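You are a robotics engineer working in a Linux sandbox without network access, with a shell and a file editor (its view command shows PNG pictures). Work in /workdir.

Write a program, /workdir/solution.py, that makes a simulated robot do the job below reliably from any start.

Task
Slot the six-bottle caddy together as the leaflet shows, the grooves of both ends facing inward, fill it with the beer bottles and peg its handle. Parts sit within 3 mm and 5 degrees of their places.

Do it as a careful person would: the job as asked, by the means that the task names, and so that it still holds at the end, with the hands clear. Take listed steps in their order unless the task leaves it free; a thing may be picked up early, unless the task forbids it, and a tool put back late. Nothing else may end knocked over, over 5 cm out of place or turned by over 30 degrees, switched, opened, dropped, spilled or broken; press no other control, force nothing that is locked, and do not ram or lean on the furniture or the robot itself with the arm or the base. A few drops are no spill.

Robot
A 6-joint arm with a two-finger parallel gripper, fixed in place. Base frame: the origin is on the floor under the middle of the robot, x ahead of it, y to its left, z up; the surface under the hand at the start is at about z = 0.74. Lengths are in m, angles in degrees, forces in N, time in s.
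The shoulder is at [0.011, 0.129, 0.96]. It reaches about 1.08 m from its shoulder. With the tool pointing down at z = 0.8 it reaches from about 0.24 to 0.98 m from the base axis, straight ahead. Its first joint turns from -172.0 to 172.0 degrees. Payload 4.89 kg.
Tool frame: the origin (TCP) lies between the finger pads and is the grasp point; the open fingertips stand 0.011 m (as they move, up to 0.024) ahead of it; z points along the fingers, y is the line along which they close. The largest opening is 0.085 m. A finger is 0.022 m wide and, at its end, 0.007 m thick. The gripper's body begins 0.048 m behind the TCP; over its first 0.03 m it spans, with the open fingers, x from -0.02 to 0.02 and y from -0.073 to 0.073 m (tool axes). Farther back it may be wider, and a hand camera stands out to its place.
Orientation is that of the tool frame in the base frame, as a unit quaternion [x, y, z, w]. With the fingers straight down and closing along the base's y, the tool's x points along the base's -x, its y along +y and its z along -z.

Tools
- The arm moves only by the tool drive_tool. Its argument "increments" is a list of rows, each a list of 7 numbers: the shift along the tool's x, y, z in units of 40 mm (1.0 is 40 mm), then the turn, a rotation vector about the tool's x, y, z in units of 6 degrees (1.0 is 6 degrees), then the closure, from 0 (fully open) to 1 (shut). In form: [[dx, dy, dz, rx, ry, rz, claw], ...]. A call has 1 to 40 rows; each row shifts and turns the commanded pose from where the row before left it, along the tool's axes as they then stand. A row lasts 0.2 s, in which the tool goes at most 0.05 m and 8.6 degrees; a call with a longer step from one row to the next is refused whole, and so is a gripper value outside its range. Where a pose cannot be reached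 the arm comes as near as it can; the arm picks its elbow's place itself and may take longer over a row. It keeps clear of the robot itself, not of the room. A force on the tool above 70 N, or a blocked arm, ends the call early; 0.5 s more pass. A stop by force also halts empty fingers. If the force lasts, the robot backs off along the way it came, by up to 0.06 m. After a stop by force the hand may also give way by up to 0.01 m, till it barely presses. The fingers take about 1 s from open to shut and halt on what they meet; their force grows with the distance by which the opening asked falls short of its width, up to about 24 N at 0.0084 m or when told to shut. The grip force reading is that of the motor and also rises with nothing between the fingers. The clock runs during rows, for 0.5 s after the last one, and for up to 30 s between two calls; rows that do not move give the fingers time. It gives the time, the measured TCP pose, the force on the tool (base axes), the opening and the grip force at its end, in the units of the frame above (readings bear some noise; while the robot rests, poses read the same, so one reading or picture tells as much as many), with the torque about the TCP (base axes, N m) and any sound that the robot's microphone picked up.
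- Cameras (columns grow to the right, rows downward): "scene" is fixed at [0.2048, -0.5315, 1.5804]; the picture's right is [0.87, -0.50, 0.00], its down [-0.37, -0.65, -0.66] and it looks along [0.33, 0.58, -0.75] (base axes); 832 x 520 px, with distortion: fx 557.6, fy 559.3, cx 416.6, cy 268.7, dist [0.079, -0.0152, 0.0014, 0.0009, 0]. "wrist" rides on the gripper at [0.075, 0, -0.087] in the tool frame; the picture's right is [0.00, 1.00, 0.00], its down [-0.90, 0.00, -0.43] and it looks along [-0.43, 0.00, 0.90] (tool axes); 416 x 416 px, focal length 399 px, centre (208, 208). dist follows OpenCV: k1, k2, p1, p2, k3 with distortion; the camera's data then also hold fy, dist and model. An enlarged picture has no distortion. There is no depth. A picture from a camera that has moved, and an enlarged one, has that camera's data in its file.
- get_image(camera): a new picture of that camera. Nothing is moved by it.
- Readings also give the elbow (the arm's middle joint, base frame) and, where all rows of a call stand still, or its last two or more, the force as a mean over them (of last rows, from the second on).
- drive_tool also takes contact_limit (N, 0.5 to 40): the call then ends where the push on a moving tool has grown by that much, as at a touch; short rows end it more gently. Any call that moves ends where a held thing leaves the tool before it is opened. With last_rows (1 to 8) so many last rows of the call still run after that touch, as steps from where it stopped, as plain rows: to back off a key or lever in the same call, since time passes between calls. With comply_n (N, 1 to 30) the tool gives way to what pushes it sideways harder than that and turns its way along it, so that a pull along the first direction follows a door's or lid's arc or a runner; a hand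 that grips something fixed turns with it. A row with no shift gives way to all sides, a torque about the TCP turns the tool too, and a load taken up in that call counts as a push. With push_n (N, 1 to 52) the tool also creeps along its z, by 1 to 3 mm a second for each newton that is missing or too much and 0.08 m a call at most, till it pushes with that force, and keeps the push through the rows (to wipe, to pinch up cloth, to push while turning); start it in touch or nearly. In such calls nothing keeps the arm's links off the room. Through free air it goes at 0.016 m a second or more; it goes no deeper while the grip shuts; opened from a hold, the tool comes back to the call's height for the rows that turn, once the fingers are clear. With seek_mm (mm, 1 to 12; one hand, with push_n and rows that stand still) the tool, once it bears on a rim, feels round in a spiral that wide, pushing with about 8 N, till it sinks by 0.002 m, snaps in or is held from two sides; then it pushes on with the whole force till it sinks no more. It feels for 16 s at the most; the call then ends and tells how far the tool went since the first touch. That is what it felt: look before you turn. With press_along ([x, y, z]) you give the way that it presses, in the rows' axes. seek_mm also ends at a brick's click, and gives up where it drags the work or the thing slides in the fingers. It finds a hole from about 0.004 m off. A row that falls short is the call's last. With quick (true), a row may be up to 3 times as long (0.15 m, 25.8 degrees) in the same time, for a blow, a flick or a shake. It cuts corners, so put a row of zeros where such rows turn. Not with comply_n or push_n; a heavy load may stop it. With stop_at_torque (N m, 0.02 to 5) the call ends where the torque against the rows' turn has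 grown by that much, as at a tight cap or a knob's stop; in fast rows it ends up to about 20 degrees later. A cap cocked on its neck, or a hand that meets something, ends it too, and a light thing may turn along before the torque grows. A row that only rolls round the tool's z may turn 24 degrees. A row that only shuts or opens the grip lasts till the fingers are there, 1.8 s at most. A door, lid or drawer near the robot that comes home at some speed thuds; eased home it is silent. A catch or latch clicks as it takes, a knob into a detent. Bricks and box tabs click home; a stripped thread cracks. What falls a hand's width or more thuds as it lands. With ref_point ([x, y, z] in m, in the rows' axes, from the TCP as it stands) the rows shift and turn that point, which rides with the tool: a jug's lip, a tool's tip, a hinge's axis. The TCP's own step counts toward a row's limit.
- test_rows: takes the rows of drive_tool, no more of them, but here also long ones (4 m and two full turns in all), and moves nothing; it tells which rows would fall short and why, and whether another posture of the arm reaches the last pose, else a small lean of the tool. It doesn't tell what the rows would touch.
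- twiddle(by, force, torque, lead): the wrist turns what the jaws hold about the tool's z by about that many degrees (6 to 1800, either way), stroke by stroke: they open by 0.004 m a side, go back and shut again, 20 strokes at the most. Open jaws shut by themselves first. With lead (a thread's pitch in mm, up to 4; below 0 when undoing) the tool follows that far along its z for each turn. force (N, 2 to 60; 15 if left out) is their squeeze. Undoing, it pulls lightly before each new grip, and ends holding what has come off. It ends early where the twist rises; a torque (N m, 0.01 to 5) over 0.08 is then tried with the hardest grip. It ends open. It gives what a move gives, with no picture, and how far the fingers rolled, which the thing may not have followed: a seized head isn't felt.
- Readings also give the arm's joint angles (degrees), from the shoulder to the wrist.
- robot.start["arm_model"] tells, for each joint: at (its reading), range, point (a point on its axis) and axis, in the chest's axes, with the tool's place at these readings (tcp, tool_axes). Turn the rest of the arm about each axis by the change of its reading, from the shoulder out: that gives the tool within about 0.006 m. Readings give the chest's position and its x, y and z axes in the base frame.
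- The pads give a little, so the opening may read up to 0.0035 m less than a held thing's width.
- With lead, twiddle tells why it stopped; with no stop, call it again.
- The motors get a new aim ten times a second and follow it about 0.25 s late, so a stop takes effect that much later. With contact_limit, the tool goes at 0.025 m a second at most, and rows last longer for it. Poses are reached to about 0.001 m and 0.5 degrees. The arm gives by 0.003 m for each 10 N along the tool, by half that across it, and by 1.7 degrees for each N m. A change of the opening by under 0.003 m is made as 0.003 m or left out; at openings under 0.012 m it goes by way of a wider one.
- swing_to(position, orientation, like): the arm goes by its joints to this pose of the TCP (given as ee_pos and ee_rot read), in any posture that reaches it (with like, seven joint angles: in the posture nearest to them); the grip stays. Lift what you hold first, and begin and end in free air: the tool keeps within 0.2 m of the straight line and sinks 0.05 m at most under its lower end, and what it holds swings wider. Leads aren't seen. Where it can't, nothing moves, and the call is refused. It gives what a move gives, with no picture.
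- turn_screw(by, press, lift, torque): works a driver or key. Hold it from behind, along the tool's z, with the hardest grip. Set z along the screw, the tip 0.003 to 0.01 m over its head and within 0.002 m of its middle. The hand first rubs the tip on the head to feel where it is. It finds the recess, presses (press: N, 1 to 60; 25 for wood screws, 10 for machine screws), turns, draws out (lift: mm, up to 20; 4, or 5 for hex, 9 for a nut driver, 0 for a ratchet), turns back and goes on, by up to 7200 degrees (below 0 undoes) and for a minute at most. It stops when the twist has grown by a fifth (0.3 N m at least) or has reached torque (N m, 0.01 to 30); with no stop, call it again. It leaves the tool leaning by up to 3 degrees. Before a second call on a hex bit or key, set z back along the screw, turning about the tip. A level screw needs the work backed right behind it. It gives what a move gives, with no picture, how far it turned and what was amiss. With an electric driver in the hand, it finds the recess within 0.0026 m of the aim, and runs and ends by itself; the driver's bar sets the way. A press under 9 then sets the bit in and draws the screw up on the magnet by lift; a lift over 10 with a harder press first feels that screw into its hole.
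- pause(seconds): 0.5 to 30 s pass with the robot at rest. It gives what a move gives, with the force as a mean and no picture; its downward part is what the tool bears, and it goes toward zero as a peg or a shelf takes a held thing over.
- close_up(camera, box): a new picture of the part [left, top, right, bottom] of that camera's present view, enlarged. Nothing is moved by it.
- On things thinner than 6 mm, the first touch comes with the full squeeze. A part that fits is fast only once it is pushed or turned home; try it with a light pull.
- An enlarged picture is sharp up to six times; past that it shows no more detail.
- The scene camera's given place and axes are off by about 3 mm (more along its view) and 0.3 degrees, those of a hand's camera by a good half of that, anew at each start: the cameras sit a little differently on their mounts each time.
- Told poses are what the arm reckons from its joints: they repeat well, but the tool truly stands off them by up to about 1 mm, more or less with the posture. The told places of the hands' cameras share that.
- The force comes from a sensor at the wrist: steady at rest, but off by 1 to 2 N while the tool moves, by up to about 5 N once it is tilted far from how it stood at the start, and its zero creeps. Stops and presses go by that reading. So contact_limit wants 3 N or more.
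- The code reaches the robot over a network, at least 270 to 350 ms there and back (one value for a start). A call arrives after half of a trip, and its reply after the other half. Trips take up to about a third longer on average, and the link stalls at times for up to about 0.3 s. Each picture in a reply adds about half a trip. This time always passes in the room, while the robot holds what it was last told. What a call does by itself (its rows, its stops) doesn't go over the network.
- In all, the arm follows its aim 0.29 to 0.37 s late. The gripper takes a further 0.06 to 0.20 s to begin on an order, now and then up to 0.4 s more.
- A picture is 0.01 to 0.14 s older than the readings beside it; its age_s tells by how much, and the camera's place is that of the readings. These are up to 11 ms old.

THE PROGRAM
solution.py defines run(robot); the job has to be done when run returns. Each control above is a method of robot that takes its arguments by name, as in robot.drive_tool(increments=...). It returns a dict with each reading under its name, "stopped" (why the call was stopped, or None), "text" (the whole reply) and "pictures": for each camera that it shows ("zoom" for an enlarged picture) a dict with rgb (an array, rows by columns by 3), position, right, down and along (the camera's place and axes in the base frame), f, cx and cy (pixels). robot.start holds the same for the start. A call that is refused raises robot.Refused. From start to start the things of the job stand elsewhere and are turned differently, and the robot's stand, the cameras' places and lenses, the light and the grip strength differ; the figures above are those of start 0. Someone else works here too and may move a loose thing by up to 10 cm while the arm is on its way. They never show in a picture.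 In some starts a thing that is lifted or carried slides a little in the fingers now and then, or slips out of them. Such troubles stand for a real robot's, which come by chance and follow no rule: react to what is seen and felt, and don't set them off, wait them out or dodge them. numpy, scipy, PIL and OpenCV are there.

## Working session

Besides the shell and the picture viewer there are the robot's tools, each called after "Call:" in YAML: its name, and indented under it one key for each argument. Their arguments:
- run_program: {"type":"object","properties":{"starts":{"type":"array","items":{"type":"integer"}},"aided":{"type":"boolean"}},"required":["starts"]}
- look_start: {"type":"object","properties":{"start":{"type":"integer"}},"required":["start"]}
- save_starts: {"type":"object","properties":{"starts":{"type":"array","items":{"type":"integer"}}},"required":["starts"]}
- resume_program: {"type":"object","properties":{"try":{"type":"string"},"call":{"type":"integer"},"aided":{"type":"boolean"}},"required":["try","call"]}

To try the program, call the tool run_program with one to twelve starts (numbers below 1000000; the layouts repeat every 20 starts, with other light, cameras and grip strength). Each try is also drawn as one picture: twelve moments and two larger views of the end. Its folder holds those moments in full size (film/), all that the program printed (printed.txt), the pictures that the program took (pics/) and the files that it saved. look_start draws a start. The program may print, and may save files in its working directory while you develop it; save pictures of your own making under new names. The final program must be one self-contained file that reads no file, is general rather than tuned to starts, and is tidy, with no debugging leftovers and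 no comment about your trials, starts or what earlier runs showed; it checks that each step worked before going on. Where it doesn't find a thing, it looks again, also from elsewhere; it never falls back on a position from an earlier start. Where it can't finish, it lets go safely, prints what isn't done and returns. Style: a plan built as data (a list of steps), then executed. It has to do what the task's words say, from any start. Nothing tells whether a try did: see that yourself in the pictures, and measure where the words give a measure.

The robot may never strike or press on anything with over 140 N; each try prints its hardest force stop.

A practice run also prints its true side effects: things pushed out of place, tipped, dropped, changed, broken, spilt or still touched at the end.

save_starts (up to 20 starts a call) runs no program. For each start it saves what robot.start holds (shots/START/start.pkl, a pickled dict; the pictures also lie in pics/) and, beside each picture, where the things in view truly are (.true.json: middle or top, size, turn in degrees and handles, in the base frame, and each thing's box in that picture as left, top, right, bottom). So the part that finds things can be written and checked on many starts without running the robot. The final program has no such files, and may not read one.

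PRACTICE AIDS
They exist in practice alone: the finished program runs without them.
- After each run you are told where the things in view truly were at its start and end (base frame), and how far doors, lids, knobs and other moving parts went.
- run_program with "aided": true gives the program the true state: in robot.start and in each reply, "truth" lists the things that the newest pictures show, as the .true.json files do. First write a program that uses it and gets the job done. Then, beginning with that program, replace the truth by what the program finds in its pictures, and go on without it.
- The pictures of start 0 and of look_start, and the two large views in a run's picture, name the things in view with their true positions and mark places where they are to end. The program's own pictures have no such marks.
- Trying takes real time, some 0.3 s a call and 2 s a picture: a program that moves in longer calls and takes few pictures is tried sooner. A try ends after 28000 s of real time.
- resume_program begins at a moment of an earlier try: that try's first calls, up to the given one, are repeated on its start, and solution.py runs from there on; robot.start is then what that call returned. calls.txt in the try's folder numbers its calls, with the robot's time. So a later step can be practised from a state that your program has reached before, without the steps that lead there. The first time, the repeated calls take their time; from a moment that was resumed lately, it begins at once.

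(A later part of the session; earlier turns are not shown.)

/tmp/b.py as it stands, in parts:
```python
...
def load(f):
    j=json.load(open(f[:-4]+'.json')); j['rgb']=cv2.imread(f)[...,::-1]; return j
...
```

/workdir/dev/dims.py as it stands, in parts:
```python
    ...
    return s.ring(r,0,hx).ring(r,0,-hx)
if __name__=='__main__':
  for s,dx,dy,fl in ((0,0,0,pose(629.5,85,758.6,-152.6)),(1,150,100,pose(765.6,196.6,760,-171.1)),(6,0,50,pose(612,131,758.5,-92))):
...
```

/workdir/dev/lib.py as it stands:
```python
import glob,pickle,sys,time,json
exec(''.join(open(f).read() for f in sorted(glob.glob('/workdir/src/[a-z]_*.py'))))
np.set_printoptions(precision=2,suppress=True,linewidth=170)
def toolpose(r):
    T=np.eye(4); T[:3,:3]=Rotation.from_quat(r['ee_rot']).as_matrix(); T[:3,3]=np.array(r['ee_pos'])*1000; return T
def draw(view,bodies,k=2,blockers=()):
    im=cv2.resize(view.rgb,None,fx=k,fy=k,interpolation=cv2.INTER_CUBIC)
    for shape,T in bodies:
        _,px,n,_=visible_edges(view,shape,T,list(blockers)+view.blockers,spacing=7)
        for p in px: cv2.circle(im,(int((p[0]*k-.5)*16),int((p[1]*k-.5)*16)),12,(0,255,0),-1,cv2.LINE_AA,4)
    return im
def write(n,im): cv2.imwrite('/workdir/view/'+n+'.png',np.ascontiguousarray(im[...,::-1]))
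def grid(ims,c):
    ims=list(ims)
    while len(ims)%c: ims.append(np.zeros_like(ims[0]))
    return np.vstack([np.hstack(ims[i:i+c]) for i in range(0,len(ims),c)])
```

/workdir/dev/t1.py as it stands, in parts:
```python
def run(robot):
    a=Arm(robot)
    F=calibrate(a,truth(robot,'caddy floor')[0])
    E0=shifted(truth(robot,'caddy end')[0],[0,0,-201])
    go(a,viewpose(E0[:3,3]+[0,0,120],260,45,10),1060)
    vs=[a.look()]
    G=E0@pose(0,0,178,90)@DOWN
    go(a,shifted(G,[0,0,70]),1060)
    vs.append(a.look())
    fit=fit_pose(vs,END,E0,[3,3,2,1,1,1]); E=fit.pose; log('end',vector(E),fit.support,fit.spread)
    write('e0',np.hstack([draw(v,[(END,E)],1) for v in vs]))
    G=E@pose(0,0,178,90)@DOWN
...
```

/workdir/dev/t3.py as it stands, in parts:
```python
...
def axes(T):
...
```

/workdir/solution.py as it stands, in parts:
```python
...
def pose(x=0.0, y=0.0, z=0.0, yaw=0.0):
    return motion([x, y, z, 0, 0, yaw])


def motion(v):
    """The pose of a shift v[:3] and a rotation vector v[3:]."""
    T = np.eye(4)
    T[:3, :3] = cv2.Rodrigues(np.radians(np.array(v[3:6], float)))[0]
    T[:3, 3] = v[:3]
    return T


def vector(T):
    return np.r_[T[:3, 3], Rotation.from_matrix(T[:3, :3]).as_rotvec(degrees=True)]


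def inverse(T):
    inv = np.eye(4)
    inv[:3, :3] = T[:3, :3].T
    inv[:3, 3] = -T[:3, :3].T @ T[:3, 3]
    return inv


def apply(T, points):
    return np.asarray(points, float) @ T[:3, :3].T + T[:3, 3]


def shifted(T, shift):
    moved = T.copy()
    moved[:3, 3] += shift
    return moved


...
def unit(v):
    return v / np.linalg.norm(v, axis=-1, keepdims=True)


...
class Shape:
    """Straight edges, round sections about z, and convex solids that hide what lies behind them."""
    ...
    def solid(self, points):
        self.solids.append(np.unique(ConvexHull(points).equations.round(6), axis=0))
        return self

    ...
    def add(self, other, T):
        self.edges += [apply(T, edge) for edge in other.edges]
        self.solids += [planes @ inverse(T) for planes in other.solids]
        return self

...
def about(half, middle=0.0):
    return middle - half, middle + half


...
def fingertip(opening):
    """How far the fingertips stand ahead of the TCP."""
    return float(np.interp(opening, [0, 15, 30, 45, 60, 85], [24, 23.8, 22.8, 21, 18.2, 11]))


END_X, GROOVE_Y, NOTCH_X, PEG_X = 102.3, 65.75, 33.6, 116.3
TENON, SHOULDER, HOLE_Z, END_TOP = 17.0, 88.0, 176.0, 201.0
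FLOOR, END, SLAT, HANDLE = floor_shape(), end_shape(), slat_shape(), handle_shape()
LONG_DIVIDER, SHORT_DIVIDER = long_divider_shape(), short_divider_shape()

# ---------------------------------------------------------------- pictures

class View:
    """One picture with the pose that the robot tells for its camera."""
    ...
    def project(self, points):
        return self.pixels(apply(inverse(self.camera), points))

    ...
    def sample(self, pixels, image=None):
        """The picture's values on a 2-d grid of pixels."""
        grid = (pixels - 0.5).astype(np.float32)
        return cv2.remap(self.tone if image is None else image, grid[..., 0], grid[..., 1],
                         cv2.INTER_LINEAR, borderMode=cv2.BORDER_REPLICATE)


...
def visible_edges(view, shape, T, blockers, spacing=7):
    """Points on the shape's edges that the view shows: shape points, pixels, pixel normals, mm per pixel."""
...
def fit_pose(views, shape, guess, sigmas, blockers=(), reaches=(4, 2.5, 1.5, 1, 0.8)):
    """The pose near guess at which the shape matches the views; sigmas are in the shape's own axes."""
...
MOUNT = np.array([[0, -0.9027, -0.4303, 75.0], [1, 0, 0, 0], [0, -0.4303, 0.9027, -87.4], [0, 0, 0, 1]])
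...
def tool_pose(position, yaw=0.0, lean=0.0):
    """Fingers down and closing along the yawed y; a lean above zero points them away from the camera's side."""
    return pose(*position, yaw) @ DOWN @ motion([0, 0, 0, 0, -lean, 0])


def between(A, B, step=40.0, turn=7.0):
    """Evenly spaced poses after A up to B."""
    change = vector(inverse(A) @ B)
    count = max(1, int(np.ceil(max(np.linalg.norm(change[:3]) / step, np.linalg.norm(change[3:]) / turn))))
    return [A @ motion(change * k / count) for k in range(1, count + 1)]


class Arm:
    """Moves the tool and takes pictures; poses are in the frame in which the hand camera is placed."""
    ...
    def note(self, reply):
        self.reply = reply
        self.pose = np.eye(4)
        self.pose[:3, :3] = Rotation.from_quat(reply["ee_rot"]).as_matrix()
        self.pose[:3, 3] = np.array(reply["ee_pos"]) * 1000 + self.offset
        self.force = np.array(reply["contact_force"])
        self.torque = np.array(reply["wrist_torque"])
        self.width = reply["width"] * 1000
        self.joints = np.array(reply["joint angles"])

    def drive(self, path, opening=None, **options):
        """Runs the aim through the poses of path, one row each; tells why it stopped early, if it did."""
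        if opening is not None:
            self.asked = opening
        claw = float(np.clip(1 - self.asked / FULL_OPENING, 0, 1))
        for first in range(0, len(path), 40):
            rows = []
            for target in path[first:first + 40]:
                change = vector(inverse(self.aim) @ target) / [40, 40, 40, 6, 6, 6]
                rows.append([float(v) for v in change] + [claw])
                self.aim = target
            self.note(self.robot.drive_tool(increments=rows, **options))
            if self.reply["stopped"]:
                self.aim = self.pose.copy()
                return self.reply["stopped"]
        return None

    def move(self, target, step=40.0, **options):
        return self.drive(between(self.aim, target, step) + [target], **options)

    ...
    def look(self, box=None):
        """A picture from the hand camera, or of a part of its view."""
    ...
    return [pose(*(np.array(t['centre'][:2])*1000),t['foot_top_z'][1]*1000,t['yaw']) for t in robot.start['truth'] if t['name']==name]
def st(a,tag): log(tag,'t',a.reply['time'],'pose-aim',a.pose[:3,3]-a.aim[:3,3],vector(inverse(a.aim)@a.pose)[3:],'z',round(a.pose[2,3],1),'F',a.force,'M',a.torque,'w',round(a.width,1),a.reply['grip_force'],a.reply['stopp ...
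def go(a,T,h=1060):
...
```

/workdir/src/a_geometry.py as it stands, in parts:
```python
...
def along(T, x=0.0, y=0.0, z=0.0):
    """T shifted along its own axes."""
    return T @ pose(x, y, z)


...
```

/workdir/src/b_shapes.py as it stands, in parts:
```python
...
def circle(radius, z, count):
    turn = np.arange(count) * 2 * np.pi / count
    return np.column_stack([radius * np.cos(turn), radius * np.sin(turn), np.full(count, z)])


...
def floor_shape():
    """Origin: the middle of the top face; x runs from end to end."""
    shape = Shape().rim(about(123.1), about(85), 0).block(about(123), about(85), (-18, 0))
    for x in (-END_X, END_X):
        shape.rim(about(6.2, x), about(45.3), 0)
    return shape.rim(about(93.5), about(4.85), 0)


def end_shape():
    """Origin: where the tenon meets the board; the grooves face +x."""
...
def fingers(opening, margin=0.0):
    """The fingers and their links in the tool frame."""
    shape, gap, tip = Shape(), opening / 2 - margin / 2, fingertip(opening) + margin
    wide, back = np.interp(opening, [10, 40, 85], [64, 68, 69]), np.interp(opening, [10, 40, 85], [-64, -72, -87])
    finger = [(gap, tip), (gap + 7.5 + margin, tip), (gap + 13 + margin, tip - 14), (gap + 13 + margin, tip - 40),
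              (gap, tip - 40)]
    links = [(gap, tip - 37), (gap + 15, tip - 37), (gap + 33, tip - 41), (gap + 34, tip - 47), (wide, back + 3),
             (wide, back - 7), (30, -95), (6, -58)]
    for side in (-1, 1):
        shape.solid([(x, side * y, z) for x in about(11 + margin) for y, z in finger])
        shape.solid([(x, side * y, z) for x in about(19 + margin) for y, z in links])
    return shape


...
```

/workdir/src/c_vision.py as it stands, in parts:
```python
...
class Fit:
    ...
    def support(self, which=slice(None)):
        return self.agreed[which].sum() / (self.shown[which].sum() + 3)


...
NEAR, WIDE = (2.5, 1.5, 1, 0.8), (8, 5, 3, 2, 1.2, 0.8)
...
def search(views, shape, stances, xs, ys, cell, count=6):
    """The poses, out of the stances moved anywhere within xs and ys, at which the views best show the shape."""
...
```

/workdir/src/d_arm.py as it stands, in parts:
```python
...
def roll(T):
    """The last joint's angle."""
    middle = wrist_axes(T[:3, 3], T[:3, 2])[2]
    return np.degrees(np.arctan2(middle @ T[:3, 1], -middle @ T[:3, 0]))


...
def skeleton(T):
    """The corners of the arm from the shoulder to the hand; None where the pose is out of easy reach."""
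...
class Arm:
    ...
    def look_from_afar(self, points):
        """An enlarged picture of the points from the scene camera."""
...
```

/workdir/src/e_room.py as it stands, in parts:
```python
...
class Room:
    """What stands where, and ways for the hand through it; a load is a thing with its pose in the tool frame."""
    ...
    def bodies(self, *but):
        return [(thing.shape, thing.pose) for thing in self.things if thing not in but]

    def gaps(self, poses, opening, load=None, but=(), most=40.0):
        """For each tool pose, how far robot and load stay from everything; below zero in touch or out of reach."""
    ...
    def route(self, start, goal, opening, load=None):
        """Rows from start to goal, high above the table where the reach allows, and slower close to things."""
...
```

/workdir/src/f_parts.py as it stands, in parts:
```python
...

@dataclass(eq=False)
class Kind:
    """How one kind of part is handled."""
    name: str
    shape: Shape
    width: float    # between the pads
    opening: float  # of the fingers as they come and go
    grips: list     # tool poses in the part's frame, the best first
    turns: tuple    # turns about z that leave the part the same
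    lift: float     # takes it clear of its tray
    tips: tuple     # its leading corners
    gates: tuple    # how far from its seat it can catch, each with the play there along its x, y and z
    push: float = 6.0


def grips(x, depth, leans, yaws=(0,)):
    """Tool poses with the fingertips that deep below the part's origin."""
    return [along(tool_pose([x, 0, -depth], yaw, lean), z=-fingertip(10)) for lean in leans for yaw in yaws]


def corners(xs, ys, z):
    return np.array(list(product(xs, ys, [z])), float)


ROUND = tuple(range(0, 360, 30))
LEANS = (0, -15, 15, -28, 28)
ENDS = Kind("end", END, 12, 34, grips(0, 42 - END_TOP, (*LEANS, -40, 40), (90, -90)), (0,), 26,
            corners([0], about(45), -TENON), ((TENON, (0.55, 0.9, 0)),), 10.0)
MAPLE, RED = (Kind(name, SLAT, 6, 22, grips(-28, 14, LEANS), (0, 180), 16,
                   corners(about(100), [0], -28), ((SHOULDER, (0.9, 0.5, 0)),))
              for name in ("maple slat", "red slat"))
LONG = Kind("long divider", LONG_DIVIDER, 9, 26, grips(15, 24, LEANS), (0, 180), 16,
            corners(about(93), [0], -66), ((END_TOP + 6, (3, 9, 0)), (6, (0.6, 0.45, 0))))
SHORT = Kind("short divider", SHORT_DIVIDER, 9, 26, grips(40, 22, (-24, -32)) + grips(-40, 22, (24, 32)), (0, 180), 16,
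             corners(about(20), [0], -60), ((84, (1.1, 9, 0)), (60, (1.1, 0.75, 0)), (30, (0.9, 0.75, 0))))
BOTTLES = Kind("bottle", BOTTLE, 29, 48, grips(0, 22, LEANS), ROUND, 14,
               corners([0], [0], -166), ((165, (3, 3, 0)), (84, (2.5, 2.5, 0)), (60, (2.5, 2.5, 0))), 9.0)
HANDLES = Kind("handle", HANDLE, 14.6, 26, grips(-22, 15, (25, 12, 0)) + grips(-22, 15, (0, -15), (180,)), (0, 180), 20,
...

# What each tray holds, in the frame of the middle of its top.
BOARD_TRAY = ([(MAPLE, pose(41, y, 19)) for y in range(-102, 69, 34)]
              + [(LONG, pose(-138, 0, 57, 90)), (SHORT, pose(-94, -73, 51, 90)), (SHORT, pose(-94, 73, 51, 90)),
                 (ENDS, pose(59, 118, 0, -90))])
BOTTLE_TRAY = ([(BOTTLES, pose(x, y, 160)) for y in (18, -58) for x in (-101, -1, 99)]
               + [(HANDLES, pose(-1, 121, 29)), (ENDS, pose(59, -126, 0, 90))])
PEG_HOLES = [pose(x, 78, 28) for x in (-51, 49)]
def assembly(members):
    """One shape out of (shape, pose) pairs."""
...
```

```bash
cd /workdir && python3 - <<'E'
s=open('src/f_parts.py').read()
a=s.index('@dataclass'); b=s.index('# What each tray')
s=s[:a]+'''@dataclass(eq=False)
class Kind:
    """How one kind of part is handled."""
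    name: str
    shape: Shape
    width: float      # between the pads
    opening: float    # of the fingers as they come and go
    grips: list       # tool poses in the part's frame, the best first
    turns: tuple      # turns about z that leave the part the same
    lift: float       # takes it clear of its tray
    tips: np.ndarray  # its leading corners
    push: float       # seats it, in N


def grips(x, depth, leans, yaws=(0,)):
    """Tool poses with the fingertips that deep below the part's origin."""
    return [along(tool_pose([x, 0, -depth], yaw, lean), z=-fingertip(10)) for lean in leans for yaw in yaws]


def corners(xs, ys, z):
    return np.array(list(product(xs, ys, [z])), float)


ROUND, LEANS = tuple(range(0, 360, 30)), (0, -15, 15, -28, 28)
ENDS = Kind("end", END, 12, 34, grips(0, 42 - END_TOP, (*LEANS, -40, 40), (90, -90)), (0,), 26,
            corners([0], about(45), -TENON), 10)
MAPLE, RED = (Kind(name, SLAT, 6, 22, grips(-28, 14, LEANS), (0, 180), 16, corners(about(100), [0], -28), 5)
              for name in ("maple slat", "red slat"))
LONG = Kind("long divider", LONG_DIVIDER, 9, 26, grips(15, 24, LEANS), (0, 180), 16, corners(about(93), [0], -66), 8)
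SHORT = Kind("short divider", SHORT_DIVIDER, 9, 26, grips(40, 22, (-24, -32)) + grips(-40, 22, (24, 32)), (0, 180), 16,
             corners(about(40), [0], -60), 5)
BOTTLES = Kind("bottle", BOTTLE, 29, 48, grips(0, 22, LEANS), ROUND, 14, corners([0], [0], -166), 8)
HANDLES = Kind("handle", HANDLE, 14.6, 26, grips(-22, 15, (25, 12, 0)) + grips(-22, 15, (0, -15), (180,)), (0, 180), 20,
               corners([HANDLE_HALF], [0], -HANDLE_HEIGHT / 2), 0)
PEGS = Kind("peg", PEG, 13, 28, grips(0, 11, (0,)), ROUND, 26, corners([0], [0], -43.5), 12)

'''+s[b:]
open('src/f_parts.py','w').write(s)
E
cat > src/g_job.py <<'E'
# ---------------------------------------------------------------- the job

class Trouble(Exception):
    """A step did not work out."""


class Lost(Trouble):
    """The part is no longer between the fingers."""


class Moved(Trouble):
    """A thing is not where it was last seen."""


class Guesses:
    """Where an opening may truly be, as shifts and turns of the seat, narrowed down by tries that missed."""

    def __init__(self, tips, way, play):
        rng = np.random.default_rng(0)
        scatter = rng.normal(size=(600, 4)) * rng.choice([0.45, 0.9], size=(600, 1))
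        scatter[0] = 0
        self.tips, self.play = tips, np.where(way != 0, np.inf, play)
        self.offsets = np.column_stack([scatter[:, :3] * (way == 0), scatter[:, 3:] * 0.2 * way])
        self.places = np.array([apply(motion(v), tips) for v in self.offsets])
        self.weights = np.ones(len(scatter))

    def fits(self, place):
        return np.all(np.abs(self.places - place) < self.play, axis=(1, 2))

    def best(self):
        if np.all(self.weights == 1):
            return np.eye(4)
        return motion(self.offsets[np.argmax([self.weights @ self.fits(place) for place in self.places])])

    def missed(self, T):
        self.weights = self.weights * np.where(self.fits(apply(T, self.tips)), 0.2, 0.99)


def vantage(target, distance, yaw, lean=0.0):
    """The tool pose that has the target a little above the middle of the hand camera's picture."""
    T = tool_pose([0, 0, 0], yaw, lean)
    camera = T @ MOUNT
    return shifted(T, target - unit(camera[:3, 2] - 0.15 * camera[:3, 1]) * distance - camera[:3, 3])


def spot(views, shape, stances, xs, ys, cell, sigmas, blockers=()):
    """Fits of the shape at the likeliest places within xs and ys, the best first."""
    fits = [fit_pose(views, shape, T, sigmas, blockers, [r for r in WIDE if r <= 2 * cell])
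            for T in search(views, shape, stances, xs, ys, cell)]
    return sorted(fits, key=lambda fit: -fit.agreed.sum() * fit.support())


FLAT = (6, 6, 1, 0, 0, 3)
IN_HAND = (2.5, 0.3, 2.5, 0.15, 1.5, 0.15)
AT_REST = (2, 2, 2, 1, 1, 1)
DOWNWARD, FORWARD = np.array([0.0, 0.0, -1.0]), np.array([1.0, 0.0, 0.0])
STANDOFF, HOVER = 45.0, 7.0


class Job:
    def __init__(self, robot):
        self.arm, self.room = Arm(robot), Room()
        self.floor, self.trays, self.load = None, [], None

    # -- moving

    def check(self, stopped):
        """Passes on why a move stopped, unless the part has gone from the fingers."""
        if self.load:
            part, hold = self.load
            part.pose = self.arm.pose @ hold
            if self.arm.width < part.kind.width / 2:
                self.load = None
                raise Lost(f"the {part.kind.name} slipped out of the fingers")
        return stopped

    def go(self, goal):
        path = self.room.route(self.arm.pose, goal, self.arm.width, self.load)
        if path is None:
            raise Trouble("no clear way for the hand")
        if self.check(self.arm.drive(path)):
            raise Trouble("the hand met something on its way")

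    def shift(self, offset, step=10.0, **options):
        return self.check(self.arm.shift(offset, step, **options))

    def lookouts(self, target, distance, stances):
        """Those vantage poses, for (yaw, lean) pairs, that the hand can take."""
        poses = [vantage(target, distance, *stance) for stance in stances]
        return [T for T, gap in zip(poses, self.room.gaps(poses, self.arm.width, self.load)) if gap > 20]

    # -- seeing

    def survey(self):
        """Finds the floor and both trays with what they hold."""
        arm, views = self.arm, []
        for y in sorted((-280, 90, 460), reverse=bool(arm.pose[1, 3] > 90)):
            self.go(tool_pose([430, y, 1190]))
            views.append(arm.look())
        area = (400, 950), (-550, 700), 4
        fit = spot(views, FLOOR, [pose(z=FLOOR_Z, yaw=a) for a in range(0, 180, 3)], *area, FLAT)[0]
        if fit.support() < 0.4:
            raise Trouble("the caddy's floor was not found")
        outward = fit.pose[:3, 0] @ (fit.pose[:3, 3] - BASE) > 0
        self.floor = self.room.add(FLOOR, fit.pose @ pose(yaw=0 if outward else 180))
        self.room.add(LEAFLET, pose(*fit.pose[:2, 3], TABLE_Z))
        for contents in (BOARD_TRAY, BOTTLE_TRAY):
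            filled = assembly([(TRAY, np.eye(4))] + [(kind.shape, T) for kind, T in contents if kind is not ENDS])
            fit = spot(views, filled, [pose(z=TRAY_Z, yaw=a) for a in range(0, 360, 3)], *area, FLAT)[0]
            if fit.support() < 0.3:
                raise Trouble("a tray was not found")
            self.trays.append(self.room.add(TRAY, fit.pose))
            for kind, T in contents:
                self.room.add(kind.shape, fit.pose @ T, kind)
        for T in PEG_HOLES:
            self.room.add(PEG, self.trays[1].pose @ T, PEGS)
        self.tell_slats(views)
        self.calibrate()

    def tell_slats(self, views):
        """The two reddest slats are the red ones."""
        def redness(slat):
            points = apply(slat.pose, corners(np.linspace(-80, 80, 9), [0], 0))
            view = min(views, key=lambda v: np.linalg.norm(v.camera[:3, 3] - slat.pose[:3, 3]))
            red, green, blue = np.median(view.sample(view.project(points)[None])[0], axis=0)
            return red / (green + blue)

        for slat in sorted(self.spare(MAPLE), key=redness)[-2:]:
            slat.kind = RED

    def calibrate(self):
        """Finds how both cameras truly sit, from the floor seen from several sides."""
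        arm, floor, views = self.arm, self.floor.pose, []
        others = self.room.bodies(self.floor)
        for distance, *stance in ((340, 0, -25), (430, 60, 18), (370, 100, 0), (370, 0, 0), (430, -60, 18), (370, -100, 0)):
            for T in self.lookouts(floor[:3, 3], distance, [stance]):
                self.go(T)
                views.append(arm.look(apply(floor, FLOOR.skin)))

        def seen_by(view):
            return lambda v: view.camera @ inverse(view.told @ motion(v[6:])) @ floor @ motion(v[:6])

        fit = adjust([(view, FLOOR, seen_by(view), others) for view in views],
                     (5, 5, 2, 0.05, 0.05, 3, 2, 2, 2, 0.25, 0.25, 0.25), WIDE)
        if fit.support() < 0.5:
            raise Moved("the caddy's floor has moved")
        arm.hand_fix, floor = motion(fit.values[6:]), floor @ motion(fit.values[:6])
        self.floor.pose = floor
        self.go(tool_pose([380, -np.sign(arm.scene["position"][1]) * 250, 1150]))
        view = arm.look_from_afar(apply(floor, FLOOR.skin * 1.2))
        fit = spot([view], FLOOR, [shifted(floor, -floor[:3, 3] * [1, 1, 0])], about(25, floor[0, 3]), about(25, floor[1, 3]),
                   2, (3, 3, 3, 0.3, 0.3, 0.3), others)[0]
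        arm.scene_fix = floor @ inverse(fit.pose)

    def spare(self, kind):
        return [thing for thing in self.room.things if thing.kind is kind and thing.seat is None]

    def built(self):
        return [self.floor] + [thing for thing in self.room.things if thing.seat is not None]

    def sight(self, part, sigmas, reaches=WIDE):
        """Measures the part and the caddy against each other with both cameras."""
        arm, floor = self.arm, self.floor.pose
        views = [arm.look()]
        self.check(None)
        members = [thing for thing in self.built() if thing is not part and thing.kind is not BOTTLES]
        caddy = assembly((thing.shape, inverse(floor) @ thing.pose) for thing in members)
        views.append(arm.look_from_afar(np.concatenate([apply(part.pose, part.shape.skin), apply(floor, FLOOR.skin)])))
        pivot = along(arm.pose, z=14) if self.load else part.pose
        others, start = self.room.bodies(part, *members), part.pose

        def caddy_at(v):
            return floor @ motion(v[:6])

        def part_at(v):
            return pivot @ motion(v[6:12]) @ inverse(pivot) @ start

        def afar(v):
            return floor @ motion(v[12:]) @ inverse(floor)

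        fit = adjust([(views[0], caddy, caddy_at, others + [(part.shape, start)]),
                      (views[0], part.shape, part_at, others + [(caddy, floor)]),
                      (views[1], caddy, lambda v: afar(v) @ caddy_at(v), others + [(part.shape, start)]),
                      (views[1], part.shape, lambda v: afar(v) @ part_at(v), others + [(caddy, floor)])],
                     (1.5, 1.5, 0.3, 0.03, 0.03, 1, *sigmas, 1, 1, 1, 0.1, 0.1, 0.1), reaches)
        for thing in self.built():
            thing.pose = caddy_at(fit.values) @ inverse(floor) @ thing.pose
        part.pose = part_at(fit.values)
        arm.scene_fix = inverse(afar(fit.values)) @ arm.scene_fix
        if self.load:
            self.load = part, inverse(arm.pose) @ part.pose
        return fit

    # -- taking

    def stances(self, part, T, grip, rise):
        """The turns of a part at T with which the hand fits there and can rise, the roomiest first."""
        kind, found = part.kind, []
        for turn in kind.turns:
            tool = T @ pose(yaw=turn) @ grip
            if skeleton(tool) is not None:
                coming = [along(tool, z=-back) for back in (0, STANDOFF / 2, STANDOFF)]
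                rising = [shifted(tool, UP * z) for z in np.linspace(0, rise, 5)[1:]]
                gap = min(self.room.gaps(coming, kind.opening, but=[part], most=8).min(),
                          self.room.gaps(rising, kind.width, but=[part], most=8).min())
                if gap > 1:
                    found.append((abs(roll(tool)) / 60 - gap, T @ pose(yaw=turn)))
        return [T for _, T in sorted(found, key=lambda pair: pair[0])]

    def choose(self, parts, seat, rise):
        """A part, its pose, a grip and the seat's pose for which every move is possible."""
        kind = parts[0].kind
        for grip, part in product(kind.grips, parts):
            starts = self.stances(part, part.pose, grip, kind.lift)[:2]
            for start, end in product(starts, self.stances(part, seat, grip, rise)[:2] if starts else ()):
                if self.room.route(shifted(start @ grip, UP * kind.lift), shifted(end @ grip, UP * rise),
                                   kind.width, (part, inverse(grip))):
                    return part, start, grip, end
        raise Trouble(f"no way to bring the {kind.name} to its place")

    def take(self, part, grip, sigmas=FLAT):
        """Looks at the part from close by and shuts the fingers on it."""
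        arm, kind = self.arm, part.kind
        if abs(arm.width - kind.opening) > 3:
            arm.grip(kind.opening)
        self.go(along(part.pose @ grip, z=-STANDOFF))
        if len(kind.turns) > 2:
            sigmas = (*sigmas[:5], 0)
        for back, reaches in ((STANDOFF, WIDE), (0, NEAR)):
            if not back and arm.move(part.pose @ grip, 5, contact_limit=6):
                raise Moved(f"the fingers met something at the {kind.name}")
            fit = fit_pose([arm.look()], kind.shape, part.pose, sigmas, self.room.bodies(part), reaches)
            if fit.support() < 0.35:
                raise Moved(f"the {kind.name} is not where it was")
            part.pose = fit.pose
        arm.grip(0)
        if abs(arm.width - kind.width) > 3.5:
            raise Moved(f"the fingers missed the {kind.name}")
        self.load = part, centred(inverse(arm.pose) @ part.pose, inverse(grip))

    def let_go(self):
        part, self.load = self.load[0], None
        self.arm.grip(part.kind.opening)
        self.arm.move(along(self.arm.pose, z=-STANDOFF), 8)

    # -- fitting

    def miss(self, goal):
        """Where each leading corner of the held part is from its place at goal, in the goal's axes."""
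        part, hold = self.load
        return apply(inverse(goal) @ self.arm.pose @ hold, part.kind.tips) - part.kind.tips

    def left(self, goal, way):
        return -self.miss(goal).mean(0) @ way

    def square(self, goal, way, left, play):
        """Brings the held part parallel to goal, that far short of it."""
        part, hold = self.load
        for _ in range(6):
            miss = self.miss(goal) + way * left
            twist = np.abs(miss - miss.mean(0)) * (way == 0)
            tilt = np.abs(vector(inverse(goal) @ self.arm.pose @ hold)[3:]).max()
            if np.all(twist <= 0.3 * np.array(play)) and tilt < 0.5 and np.abs(miss.mean(0)).max() < 1.5:
                return
            target = along(goal, *(-way * left))
            tool = target @ hold_inverse(hold)
            aside = target @ motion([0, 0, 0, *way]) @ inverse(hold)
            self.check(self.arm.drive(between(self.arm.pose, aside, 4, 1) + [tool, tool]))
            self.arm.look(apply(part.pose, part.kind.tips))

    def feel(self, goal, way, until, limit, steer_until):
        """Steps toward goal till it is `until` away; False where the part meets something before."""
        arm, direction = self.arm, goal[:3, :3] @ way
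        force, torque = arm.force, arm.torque
        for _ in range(int((self.left(goal, way) - until) / 1.3) + 5):
            left = self.left(goal, way)
            if left < until + 0.4:
                return True
            aside = self.miss(goal).mean(0) * (way == 0) * (left > steer_until)
            self.shift(direction * 1.3 - 0.8 * goal[:3, :3] @ aside)
            if (force - arm.force) @ direction > limit or np.linalg.norm(arm.torque - torque) > 0.08 * limit:
                break
        return False

    def thread(self, seat, way, level, play, beyond=3.5):
        """Gets the held part past an edge that it meets that far from its seat; gives the seat as felt."""
        part = self.load[0]
        guesses = Guesses(part.kind.tips, way, play)
        for _ in range(14):
            self.sight(part, IN_HAND)
            aim = self.floor.pose @ seat
            goal = aim @ guesses.best()
            self.square(goal, way, level + HOVER, play)
            if self.feel(goal, way, level - beyond, 3.0, level + 0.5):
                return inverse(self.floor.pose) @ goal
            guesses.missed(inverse(aim) @ part.pose)
            self.shift(goal[:3, :3] @ way * (self.left(goal, way) - level - HOVER), 3)
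        raise Trouble(f"the {part.kind.name} does not go in")

    def advance(self, seat, way, left):
        """Moves the held part straight on till it is that far from its seat; False where it met something."""
        goal = self.floor.pose @ seat
        way_on = self.left(goal, way) - left
        return way_on < 1 or not self.shift(goal[:3, :3] @ way * way_on, 4, contact_limit=4)

    def place(self, kind, seat, gates):
        """Takes a part of that kind and lowers it to its seat on the caddy."""
        rise = gates[0][0] + HOVER
        parts = sorted(self.spare(kind), key=lambda part: -np.linalg.norm(part.pose[:2, 3]))
        part, start, grip, end = self.choose(parts, self.floor.pose @ seat, rise + 4)
        part.pose, seat = start, inverse(self.floor.pose) @ end
        self.take(part, grip)
        self.shift(UP * kind.lift, 4)
        self.go(shifted(self.floor.pose @ seat, UP * (rise + 4)) @ inverse(self.load[1]))
        felt = seat
        for level, play in gates:
            if not self.advance(felt, DOWNWARD, level + HOVER):
                raise Trouble(f"the {kind.name} caught on its way down")
            felt = self.thread(seat, DOWNWARD, level, play)
        if not self.advance(felt, DOWNWARD, 3):
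            raise Trouble(f"the {kind.name} caught on its way down")
        self.feel(self.floor.pose @ felt, DOWNWARD, -6, kind.push, np.inf)
        self.let_go()
        part.pose = shifted(part.pose, UP * ((self.floor.pose @ seat)[2, 3] - part.pose[2, 3]))
        self.sight(part, AT_REST if len(kind.turns) < 3 else (*AT_REST[:5], 0))
        part.seat = seat


def hold_inverse(hold):
    return inverse(hold)


def centred(hold, planned):
    """The hold once the pads have centred the part and turned it parallel to them."""
    change = vector(hold @ inverse(planned))
    return motion(change * [1, 0, 1, 0, 1, 0]) @ planned


E
cat > src/h_plan.py <<'E'
# ---------------------------------------------------------------- the plan

# The leaflet stands behind the caddy and leans back; this wedge, placed by the caddy's floor, holds it.
LEAFLET = Shape().solid([(x, y, z) for y in about(230) for x, z in ((145, 0), (400, 0), (210, 250), (400, 250))])


def slats(kind, layer):
    return [(kind.name, Job.place, kind, pose(0, y, 28 * layer), [(SHOULDER - 28 * (layer - 1), (0.9, 0.5, 0))])
            for y in about(GROOVE_Y)]


PLAN = [
    ("find the parts", Job.survey),
    *[("end", Job.place, ENDS, pose(x, 0, 0, yaw), [(TENON, (0.55, 0.9, 0))]) for x, yaw in ((END_X, 180), (-END_X, 0))],
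    *slats(MAPLE, 1), *slats(RED, 2), *slats(MAPLE, 3),
    ("long divider", Job.place, LONG, pose(0, 0, 60), [(END_TOP + 6, (3, 9, 0)), (6, (0.6, 0.45, 0))]),
    *[("short divider", Job.place, SHORT, pose(x, 0, 60, 90), [(84, (1.1, 9, 0)), (60, (0.75, 0.75, 0)), (30, (0.75, 0.75, 0))])
      for x in about(NOTCH_X)],
    *[("bottle", Job.place, BOTTLES, pose(x, y, 166), [(165, (3, 3, 0)), (84, (2.5, 2.5, 0)), (60, (2.5, 2.5, 0))])
      for x in (2 * NOTCH_X, 0, -2 * NOTCH_X) for y in about(NOTCH_X)],
]


E
cat > dev/debug.py <<'E'
# ---- development wrapper
import pickle,sys,os,time,traceback,io
np.set_printoptions(precision=2,suppress=True,linewidth=200)
LOG=open('log.txt','w'); FITS=open('fits.pkl','wb')
def log(*a): print(*a,file=LOG,flush=True)
class Proxy:
    def __init__(s,r,n=0): s.r=r; s.n=n; s.start=r.start
    def __getattr__(s,k):
        f=getattr(s.r,k)
        if k=='Refused': return f
        def g(**kw):
            s.n+=1; out=f(**kw)
            for p in (out.get('pictures') or {}).values(): p['n']=s.n
            if k=='drive_tool':
                rows=np.array(kw['increments']); o={a:b for a,b in kw.items() if a!='increments'}
                snd={a:b for a,b in out.items() if a not in KNOWN}
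                log(f"   d{s.n} t{out['time']:.0f} r{len(rows)}",np.round(np.array(out['ee_pos'])*1000,1),'F',np.array(out['contact_force']),'M',np.array(out['wrist_torque']),'w%.1f'%(out['width']*1000),o or '',out['stopped'] or '',snd or '',EXTRA(out))
            return out
        return g
KNOWN={'stopped','text','time','ee_pos','ee_rot','contact_force','wrist_torque','width','grip_force','joint angles','elbow','chest position','chest axes','pictures','truth'}
EXTRA=lambda out:''
_vinit=View.__init__
def vinit(s,p): _vinit(s,p); s.n=p.get('n',0)
View.__init__=vinit
_adjust=adjust
def adjust(sightings,sigmas,reaches):
    t=time.time(); f=_adjust(sightings,sigmas,reaches)
    recs=[]
    for v,sh,pl,bl in sightings:
        a=visible_edges(v,sh,pl(f.values),[*bl,*v.blockers]); recs.append((v.n,a[1].astype('f4')))
    pickle.dump(recs,FITS); FITS.flush()
    if len(reaches) and not QUIET: log('  fit',sorted({v.n for v,*_ in sightings}),*[f.values[i:i+6] for i in range(0,len(f.values),6)],'sup',(f.agreed/(f.shown+3)),f.shown.astype(int),'%.1fs'%(time.time()-t))
    return f
QUIET=False
def trace(cls,name,after):
    f=getattr(cls,name)
    def g(s,*a,**k):
        r=f(s,*a,**k); after(s,r,*a,**k); return r
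    setattr(cls,name,g)
trace(Job,'feel',lambda s,r,goal,way,until,*a:log('  feel',r,'until %.1f left %.1f'%(until,s.left(goal,way)),'miss',s.miss(goal).ravel()))
trace(Job,'square',lambda s,r,goal,*a:log('  square',s.miss(goal).ravel()))
trace(Job,'choose',lambda s,r,*a:log('  choose',r[1][:3,3],'grip',[i for i,g in enumerate(r[0].kind.grips) if g is r[2]],'roll',round(roll(r[1]@r[2])),round(roll(r[3]@r[2]))))
NAMED={k:v for k,v in list(globals().items()) if isinstance(v,(Shape,Kind))}
def save(job,i):
    nm={id(v):k for k,v in NAMED.items()}
    class P(pickle.Pickler):
        def persistent_id(s,o):
            if id(o) in nm: return nm[id(o)]
            if isinstance(o,Proxy): return 'robot'
            if isinstance(o,type) and o.__name__ in ('Job','Arm','Room','Thing','Shape'): return o.__name__
    P(open(f'state{i}.pkl','wb')).dump((job,job.arm.robot.n))
def restore(path,robot):
    class U(pickle.Unpickler):
        def persistent_load(s,k): return robot if k=='robot' else globals()[k]
    job,robot.n=U(open(path,'rb')).load(); return job
def run(robot):
    robot=Proxy(robot); first=0
    if RESUME: job=restore(f'/workdir/runs/{RESUME[0]}/state{RESUME[1]}.pkl',robot); first=RESUME[1]
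    else: job=Job(robot)
    t0=time.time()
    for i,(name,action,*args) in list(enumerate(PLAN))[first:LAST]:
        save(job,i); log(f'STEP {i} {name} call {robot.n} real {time.time()-t0:.0f}')
        try: action(job,*args)
        except Exception as e:
            log('FAILED',traceback.format_exc()); print('step',i,name,repr(e)); return
        for p in job.built()[1:]:
            if not hasattr(p,'logged'): p.logged=1; log('  placed',vector(inverse(job.floor.pose@p.seat)@p.pose),'floor',vector(job.floor.pose))
    save(job,i+1); log(f'END call {robot.n} real {time.time()-t0:.0f}')
E
cat > dev/build.sh <<'E'
#!/bin/bash
# usage: build.sh [last step] [run folder, step to resume]
cd /workdir; cat src/[a-h]_*.py dev/debug.py $EXTRA > solution.py
echo "LAST=${1:-99}" >> solution.py
if [ -n "$2" ]; then echo "RESUME=('$2',$3)" >> solution.py; grep -E "^(STEP $3 |END)" runs/$2/log.txt | head -1; else echo "RESUME=None" >> solution.py; fi
python3 -m py_compile solution.py
E
cat > dev/show.py <<'E'
# usage: show.py run n [n ...]: pictures with the last fit that used them
import sys,pickle,glob,cv2,numpy as np
run=glob.glob(f'/workdir/runs/{sys.argv[1]}*')[0]; want=[int(a) for a in sys.argv[2:]]
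f=open(run+'/fits.pkl','rb'); last={}
while True:
    try: recs=pickle.load(f)
    except Exception: break
    for n in {n for n,_ in recs}: last[n]=[p for m,p in recs if m==n]
ims=[]; k=1.5 if len(want)<=4 else 1
for n in want:
    im=cv2.imread(glob.glob(f'{run}/pics/{n:03d}_*.png')[0]); im=cv2.resize(im,None,fx=k,fy=k,interpolation=cv2.INTER_CUBIC)
    for P,c in zip(last.get(n,[]),[(0,255,0),(255,255,0),(255,0,255)]*9):
        for p in P: cv2.circle(im,(int((p[0]*k-.5)*16),int((p[1]*k-.5)*16)),12,c,-1,cv2.LINE_AA,4)
    cv2.putText(im,str(n),(4,16),0,.5,(0,255,255)); ims.append(cv2.resize(im,(int(416*k),)*2))
c=2 if len(want)<=4 else 3
c=min(c,len(ims))
while len(ims)%c: ims.append(np.zeros_like(ims[0]))
cv2.imwrite('/workdir/view/p.png',np.vstack([np.hstack(ims[i:i+c]) for i in range(0,len(ims),c)]))
E
sed -i 's/\[a-z\]_/[a-h]_/' dev/lib.py
cat > dev/feas.py <<'E'
exec(open('/workdir/dev/lib.py').read())
def layout(n):
    tr={}
    for f in glob.glob(f'/workdir/shots/{n}/pics/*.true.json'):
        for t in json.load(open(f))['things']: tr[t['name'],tuple(t['centre'])]=t
    P=lambda t,z:pose(t['centre'][0]*1000,t['centre'][1]*1000,z,t['yaw'])
    fl=[P(t,758) for (k,_),t in tr.items() if k=='caddy floor'][0]
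    ends=sorted([P(t,760) for (k,_),t in tr.items() if k=='caddy end'],key=lambda T:-T[1,3])
    return fl,[e@inverse(L[-1][1]) for e,L in zip(ends,(BOARD_TRAY,BOTTLE_TRAY))]
def world(n):
    fl,trays=layout(n); j=Job.__new__(Job); j.room=Room(); j.load=None; j.trays=[]
    if fl[:3,0]@(fl[:3,3]-BASE)<0: fl=fl@pose(yaw=180)
    j.floor=j.room.add(FLOOR,fl); j.room.add(LEAFLET,pose(*fl[:2,3],TABLE_Z))
    for T,L in zip(trays,(BOARD_TRAY,BOTTLE_TRAY)):
        j.trays.append(j.room.add(TRAY,T))
        for i,(k,X) in enumerate(L): j.room.add(k.shape,T@X,RED if k is MAPLE and i in(2,5) else k)
    for X in PEG_HOLES: j.room.add(PEG,trays[1]@X,PEGS)
    return j
if __name__=='__main__':
  for n in map(int,sys.argv[1:]):
    try: j=world(n)
    except Exception as e: print(n,'no truth'); continue
    t0=time.time(); out=[]
    for name,act,*a in PLAN[1:]:
        if act is not Job.place: continue
        kind,seat,gates=a
        parts=sorted(j.spare(kind),key=lambda p:-np.linalg.norm(p.pose[:2,3]))
        try: part,start,grip,end=j.choose(parts,j.floor.pose@seat,gates[0][0]+11); out.append(str([g is grip for g in kind.grips].index(True)))
        except Trouble: out.append('X'); part=parts[0]
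        part.pose=j.floor.pose@seat; part.seat=seat
    print(n,vector(j.floor.pose)[[0,1,5]].round(),' '.join(out),'%.0fs'%(time.time()-t0),flush=True)
E
(python3 dev/feas.py 0 1 2 3 4 5 6 7 8 9 & python3 dev/feas.py 10 11 12 13 14 15 16 17 18 19; wait)
```

```text
10 [750. 134.  82.] 0 3 0 0 0 0 0 0 0 X X 0 0 0 0 0 0 2s
0 [628.  85.  27.] 0 0 0 0 0 0 0 0 0 X X 0 0 0 0 0 0 2s
11 [760.  34.  85.] 0 1 0 0 0 0 0 0 0 X X 0 0 0 0 0 0 1s
1 [765. 198.   9.] 0 7 0 0 0 0 0 0 0 X X 0 0 0 0 0 0 2s
12 [700.  37. -80.] 0 0 0 0 0 0 0 0 0 X X 0 0 0 0 0 0 2s
2 [706.  80.  93.] 0 0 0 0 0 0 0 0 0 X X 0 0 0 0 0 0 2s
13 [591. 142.  -4.] 0 0 0 0 0 0 0 0 0 X X 0 0 0 0 0 0 1s
3 [653.  70.  16.] 0 0 0 0 0 0 0 0 0 X X 0 0 0 0 0 0 2s
14 [701. 119.  91.] 0 1 0 0 0 0 0 0 0 X X 0 0 0 0 0 0 1s
4 [748. 140.  92.] 0 3 0 0 0 0 0 0 0 X X 0 0 0 0 0 0 2s
15 [773.  65.  -6.] 0 3 0 0 0 0 0 0 0 X X 0 0 0 0 0 0 2s
5 [758. 101.   2.] 0 3 0 0 0 0 0 0 0 X X 0 0 0 0 0 0 2s
16 [710. 184.  87.] 0 3 0 0 0 0 0 0 0 X X 0 0 0 0 0 0 2s
6 [612. 131.  88.] 0 1 0 0 0 0 0 0 0 X X 0 0 0 0 0 0 2s
17 [644. 192.  94.] 0 1 0 0 0 0 0 0 0 X X 0 0 0 0 0 0 1s
7 [642. 180.  81.] 0 3 0 0 0 0 0 0 0 X X 0 0 0 0 0 0 2s
18 [700.  78.   7.] 0 0 0 0 0 0 0 0 0 X X 0 0 0 0 0 0 2s
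8 [705.  60.  11.] 0 0 0 0 0 0 0 0 0 X X 0 0 0 0 0 0 2s
19 [661. 138.  88.] 0 1 0 0 0 0 0 0 0 X X 0 0 0 0 0 0 1s
9 [738. 189.  88.] 0 7 0 0 0 0 0 0 0 X X 0 0 0 0 0 0 1s
```

```bash
cd /workdir && python3 - <<'E'
s=open('src/b_shapes.py').read()
a=s.index('    links = [(gap, tip - 37)'); b=s.index('    return shape\n\n\ndef palm_shape')
s=s[:a]+'''    inner = [(gap, tip - 37), (gap + 17, tip - 37), (gap + 17, tip - 48), (20, -80), (6, -80), (6, -58)]
    outer = [(gap + 15, tip - 37), (gap + 33, tip - 41), (gap + 34, tip - 47), (wide, back + 3), (wide, back - 7),
             (30, -95), (gap + 10, tip - 50)]
    for side, (half, profile) in product((-1, 1), ((11, finger), (19.5, inner), (14, outer))):
        shape.solid([(x, side * y, z) for x in about(half + margin) for y, z in profile])
'''+s[b:]
open('src/b_shapes.py','w').write(s)
E
cat > /tmp/a.py <<'E'
__name__='x'
exec(open('/workdir/dev/feas.py').read())
j=world(0)
for name,act,*a in PLAN[1:10]:
    p=j.spare(a[0])[0]; p.pose=j.floor.pose@a[1]; p.seat=a[1]
part=j.spare(SHORT)[0]; seat=j.floor.pose@PLAN[10][3]
for depth in (12,16):
  print('depth',depth)
  for lean in (-15,-20,-25,-30,-35,-40):
    row=[]
    for x in (5,10,15,20,25,30,35):
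        g=grips(x,depth,(lean,))[0]; tool=seat@g
        row.append(min(j.room.gaps([along(tool,z=-b) for b in (0,20,45)],18,but=[part]).min(),j.room.gaps([shifted(tool,UP*z) for z in (10,30,60,95)],9,but=[part]).min()))
    print(lean,np.array(row))
E
python3 /tmp/a.py
```

```text
depth 12
-15 [-2.17 -3.79 -2.17 -2.17 -2.17 -0.41 -0.58]
-20 [-2.17 -4.1  -2.17 -1.07  1.36 -0.05 -2.53]
-25 [-2.17 -4.21 -0.52  2.44 -0.23 -2.85 -2.25]
-30 [-2.17 -3.74  1.26  0.2  -2.58 -2.62 -2.84]
-35 [-0.49 -3.21 -0.27 -2.69 -2.6  -2.44 -1.56]
-40 [-1.09 -2.61 -2.76 -2.64 -2.54 -2.82 -2.5 ]
depth 16
-15 [-2.17 -3.79 -2.17 -2.17 -2.17 -0.52 -2.  ]
-20 [-2.17 -4.1  -2.17 -2.17 -0.16 -1.31 -2.53]
-25 [-2.17 -4.21 -0.97  1.26 -1.45 -2.85 -2.43]
-30 [-2.17 -3.74  1.12 -1.38 -2.58 -2.84 -2.48]
-35 [-0.87 -3.21 -1.89 -2.69 -2.56 -2.84 -1.65]
-40 [-1.09 -2.72 -2.76 -2.82 -2.67 -2.82 -2.57]
```

```bash
cd /workdir && python3 - <<'E'
s=open('src/f_parts.py').read()
s=s.replace("SHORT_DIVIDER, 9, 26, grips(40, 22, (-24, -32)) + grips(-40, 22, (24, 32)), (0, 180), 16,","SHORT_DIVIDER, 9, 18, grips(20, 12, (-25,)) + grips(-20, 12, (25,)), (0, 180), 16,")
open('src/f_parts.py','w').write(s)
s=open('src/g_job.py').read()
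s=s.replace("hold_inverse(hold)\n            aside","inverse(hold)\n            aside").replace('''def hold_inverse(hold):
    return inverse(hold)


''','')
open('src/g_job.py','w').write(s)
E
(python3 dev/feas.py 0 1 2 3 4 5 6 7 8 9 & python3 dev/feas.py 10 11 12 13 14 15 16 17 18 19; wait) | grep X; dev/build.sh 5
```

```text
(no output)
```

Call:
run_program:
  starts: [0]

```text
start 0: the program ran to its end; ended at 244 s after 109 calls; force stops 0; side effects: caddy slat0 is still touched; picture: runs/013_start0/film.png
truly, at the start (base frame, m): caddy floor middle [0.628, 0.085, 0.749], turned -153.0 degrees; caddy end middle [0.632, 0.508, 0.854], turned -90.0 degrees; handle peg middle [0.591, -0.368, 0.762], turned 30.0 degrees; caddy end middle [0.632, -0.336, 0.854], turned 90.0 degrees; maple slat middle [0.614, 0.424, 0.765], turned 0.0 degrees; maple slat middle [0.614, 0.322, 0.765], turned 0.0 degrees; red slat middle [0.614, 0.458, 0.765], turned 0.0 degrees; red slat middle [0.614, 0.356, 0.765], turned 0.0 degrees; maple slat middle [0.614, 0.288, 0.765], turned 0.0 degrees; maple slat middle [0.614, 0.39, 0.765], turned 0.0 degrees; long divider middle [0.435, 0.39, 0.784], turned -90.0 degrees; short divider middle [0.479, 0.463, 0.781], turned -90.0 degrees; short divider middle [0.479, 0.317, 0.781], turned -90.0 degrees; small beer bottle middle [0.472, -0.192, 0.837], turned -150.0 degrees; small beer bottle middle [0.572, -0.192, 0.837], turned -125.0 degrees; small beer bottle middle [0.672, -0.192, 0.837], turned -100.0 degrees
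truly, at the end (base frame, m): caddy floor middle [0.628, 0.085, 0.749], turned -153.0 degrees; caddy end middle [0.719, 0.131, 0.852], turned -153.0 degrees; handle peg middle [0.591, -0.368, 0.762], turned 30.0 degrees; caddy end middle [0.537, 0.038, 0.852], turned 27.0 degrees; maple slat middle [0.659, 0.026, 0.801], turned 27.0 degrees; maple slat middle [0.614, 0.322, 0.765], turned 0.0 degrees; red slat middle [0.614, 0.458, 0.765], turned 0.0 degrees; maple slat middle [0.614, 0.288, 0.765], turned 0.0 degrees; long divider middle [0.435, 0.39, 0.784], turned -90.0 degrees; short divider middle [0.479, 0.463, 0.781], turned -90.0 degrees; short divider middle [0.479, 0.317, 0.781], turned -90.0 degrees; small beer bottle middle [0.472, -0.192, 0.837], turned -150.0 degrees; small beer bottle middle [0.572, -0.192, 0.837], turned -125.0 degrees; small beer bottle middle [0.672, -0.192, 0.837], turned -100.0 degrees; small beer bottle middle [0.472, -0.268, 0.837], turned -75.0 degrees; small beer bottle middle [0.572, -0.268, 0.837], turned -50.0 degrees
step 3 maple slat Trouble('the maple slat caught on its way down')
```

```bash
cd /workdir; grep -v "^   d" runs/013_start0/log.txt | cut -c1-220 | awk '!/fit/ || NR>18' | head -70
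```

```text
STEP 0 find the parts call 0 real 0
  fit [2, 4, 6] [ 1.82  1.04 -0.46  0.    0.    0.31] sup [0.1  0.43 0.66] [ 10 356 161] 0.1s
  fit [8, 10, 12, 14, 16, 18] [-1.93  0.84  0.77  0.01  0.02 -0.09] [ 0.36 -1.57 -2.08 -0.   -0.1   0.05] sup [0.95 0.97 0.96 0.95 0.99 0.99] [294 304 294 302 298 275] 0.3s
  fit [20] [ 3.76  1.91 -5.78 -0.56  0.11 -0.21] sup [0.99] [330] 0.0s
  fit [20] [ 2.47  1.36 -4.17 -0.73 -0.37 -0.4 ] sup [0.77] [318] 0.0s
  fit [20] [ 3.34  1.81 -3.88 -0.77 -0.4  -0.39] sup [0.72] [335] 0.0s
  fit [20] [ 3.85  2.08 -5.71 -0.56  0.1  -0.21] sup [0.72] [309] 0.0s
STEP 1 end call 20 real 75
  choose [633.11 509.13 759.72] grip [0] roll 31 63
  fit [23] [ 0.06 -2.44  0.2   0.    0.    0.64] sup [0.9] [65] 0.0s
  fit [25] [-0.39  0.08  0.69  0.    0.   -0.01] sup [0.96] [71] 0.0s
  fit [30, 31] [ 0.7   0.15 -0.   -0.    0.   -0.03] [-0.01  0.7   0.09  0.13  0.05 -0.04] [-0.43  0.03 -0.26 -0.03  0.01  0.03] sup [0.97 0.93 0.99 0.96] [136  64 242 173] 0.2s
  square [-0.85 -1.   21.92 -0.76 -1.   21.72]
  feel True until 11.5 left 11.1 miss [ 0.26  0.38 11.23  0.34  0.39 11.04]
  feel False until -6.0 left -1.0 miss [-1.09  0.62 -0.93 -0.89  0.63 -0.99]
  fit [51, 52] [-0.27 -0.36 -0.   -0.    0.   -0.01] [ 0.69 -0.08 -0.72  0.04 -0.32  0.27] [ 0.18  0.29  0.    0.01  0.03 -0.01] sup [0.96 0.93 0.99 0.97] [135  65 250 203] 0.2s
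  placed [-0.51  0.17 -0.71  0.   -0.08  0.16] floor [626.93  84.75 759.54   0.     0.03  27.22]
STEP 2 end call 52 real 113
  choose [ 633.76 -334.59  759.51] grip [0] roll 138 -129
  fit [54] [-1.59  3.2  -0.1   0.    0.    0.45] sup [0.94] [61] 0.0s
  fit [56] [-0.23 -0.35  0.21  0.    0.    0.15] sup [0.95] [72] 0.0s
  fit [62, 63] [-0.75  0.16  0.01 -0.   -0.    0.04] [ 0.2   0.58 -1.28  0.07  0.13  0.28] [ 0.87 -0.06 -0.4   0.02 -0.01 -0.06] sup [0.91 0.84 0.99 0.91] [135  64 394 181] 0.2s
  square [-0.43 -0.42 21.84 -0.28 -0.41 21.42]
  feel True until 11.5 left 11.9 miss [ 0.12 -0.83 12.16  0.46 -0.83 11.57]
  feel False until -6.0 left -0.8 miss [ 0.27 -0.4  -0.74  0.61 -0.4  -0.94]
  fit [83, 84] [ 0.25 -0.03  0.11 -0.   -0.    0.03] [ 0.17  0.68 -0.28  0.25 -0.24  0.13] [-0.18  0.06 -0.21  0.02 -0.02 -0.02] sup [0.98 0.94 0.99 0.94] [133  65 384 203] 0.2s
  placed [ 0.38  0.39 -0.39  0.13 -0.19 -0.11] floor [626.42  84.63 759.66   0.     0.02  27.29]
STEP 3 maple slat call 84 real 161
  choose [615.52 425.04 778.72] grip [0] roll 27 -39
  fit [88] [-3.42 -0.21  0.48  0.    0.   -0.15] sup [0.98] [122] 0.0s
  fit [90] [ 0.56  0.12 -0.17  0.    0.    0.04] sup [0.97] [94] 0.0s
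  fit [96, 97] [ 0.31  0.47 -0.11 -0.    0.   -0.01] [ 1.28  0.55 -0.18  0.01  0.45 -0.01] [-0.19 -0.39 -0.03 -0.04 -0.    0.  ] sup [0.98 0.95 0.98 0.79] [136  62 299  32] 0.2s
  square [-0.13 -0.07 97.83 -0.11  0.18 97.77]
  feel True until 86.5 left 86.7 miss [ 0.36 -0.   86.01  0.37 -0.28 87.43]
FAILED Traceback (most recent call last):
  File "solution.py", line 1188, in run
    try: action(job,*args)
         ~~~~~~^^^^^^^^^^^
  File "solution.py", line 1089, in place
    raise Trouble(f"the {kind.name} caught on its way down")
<run_path>.Trouble: the maple slat caught on its way down
```

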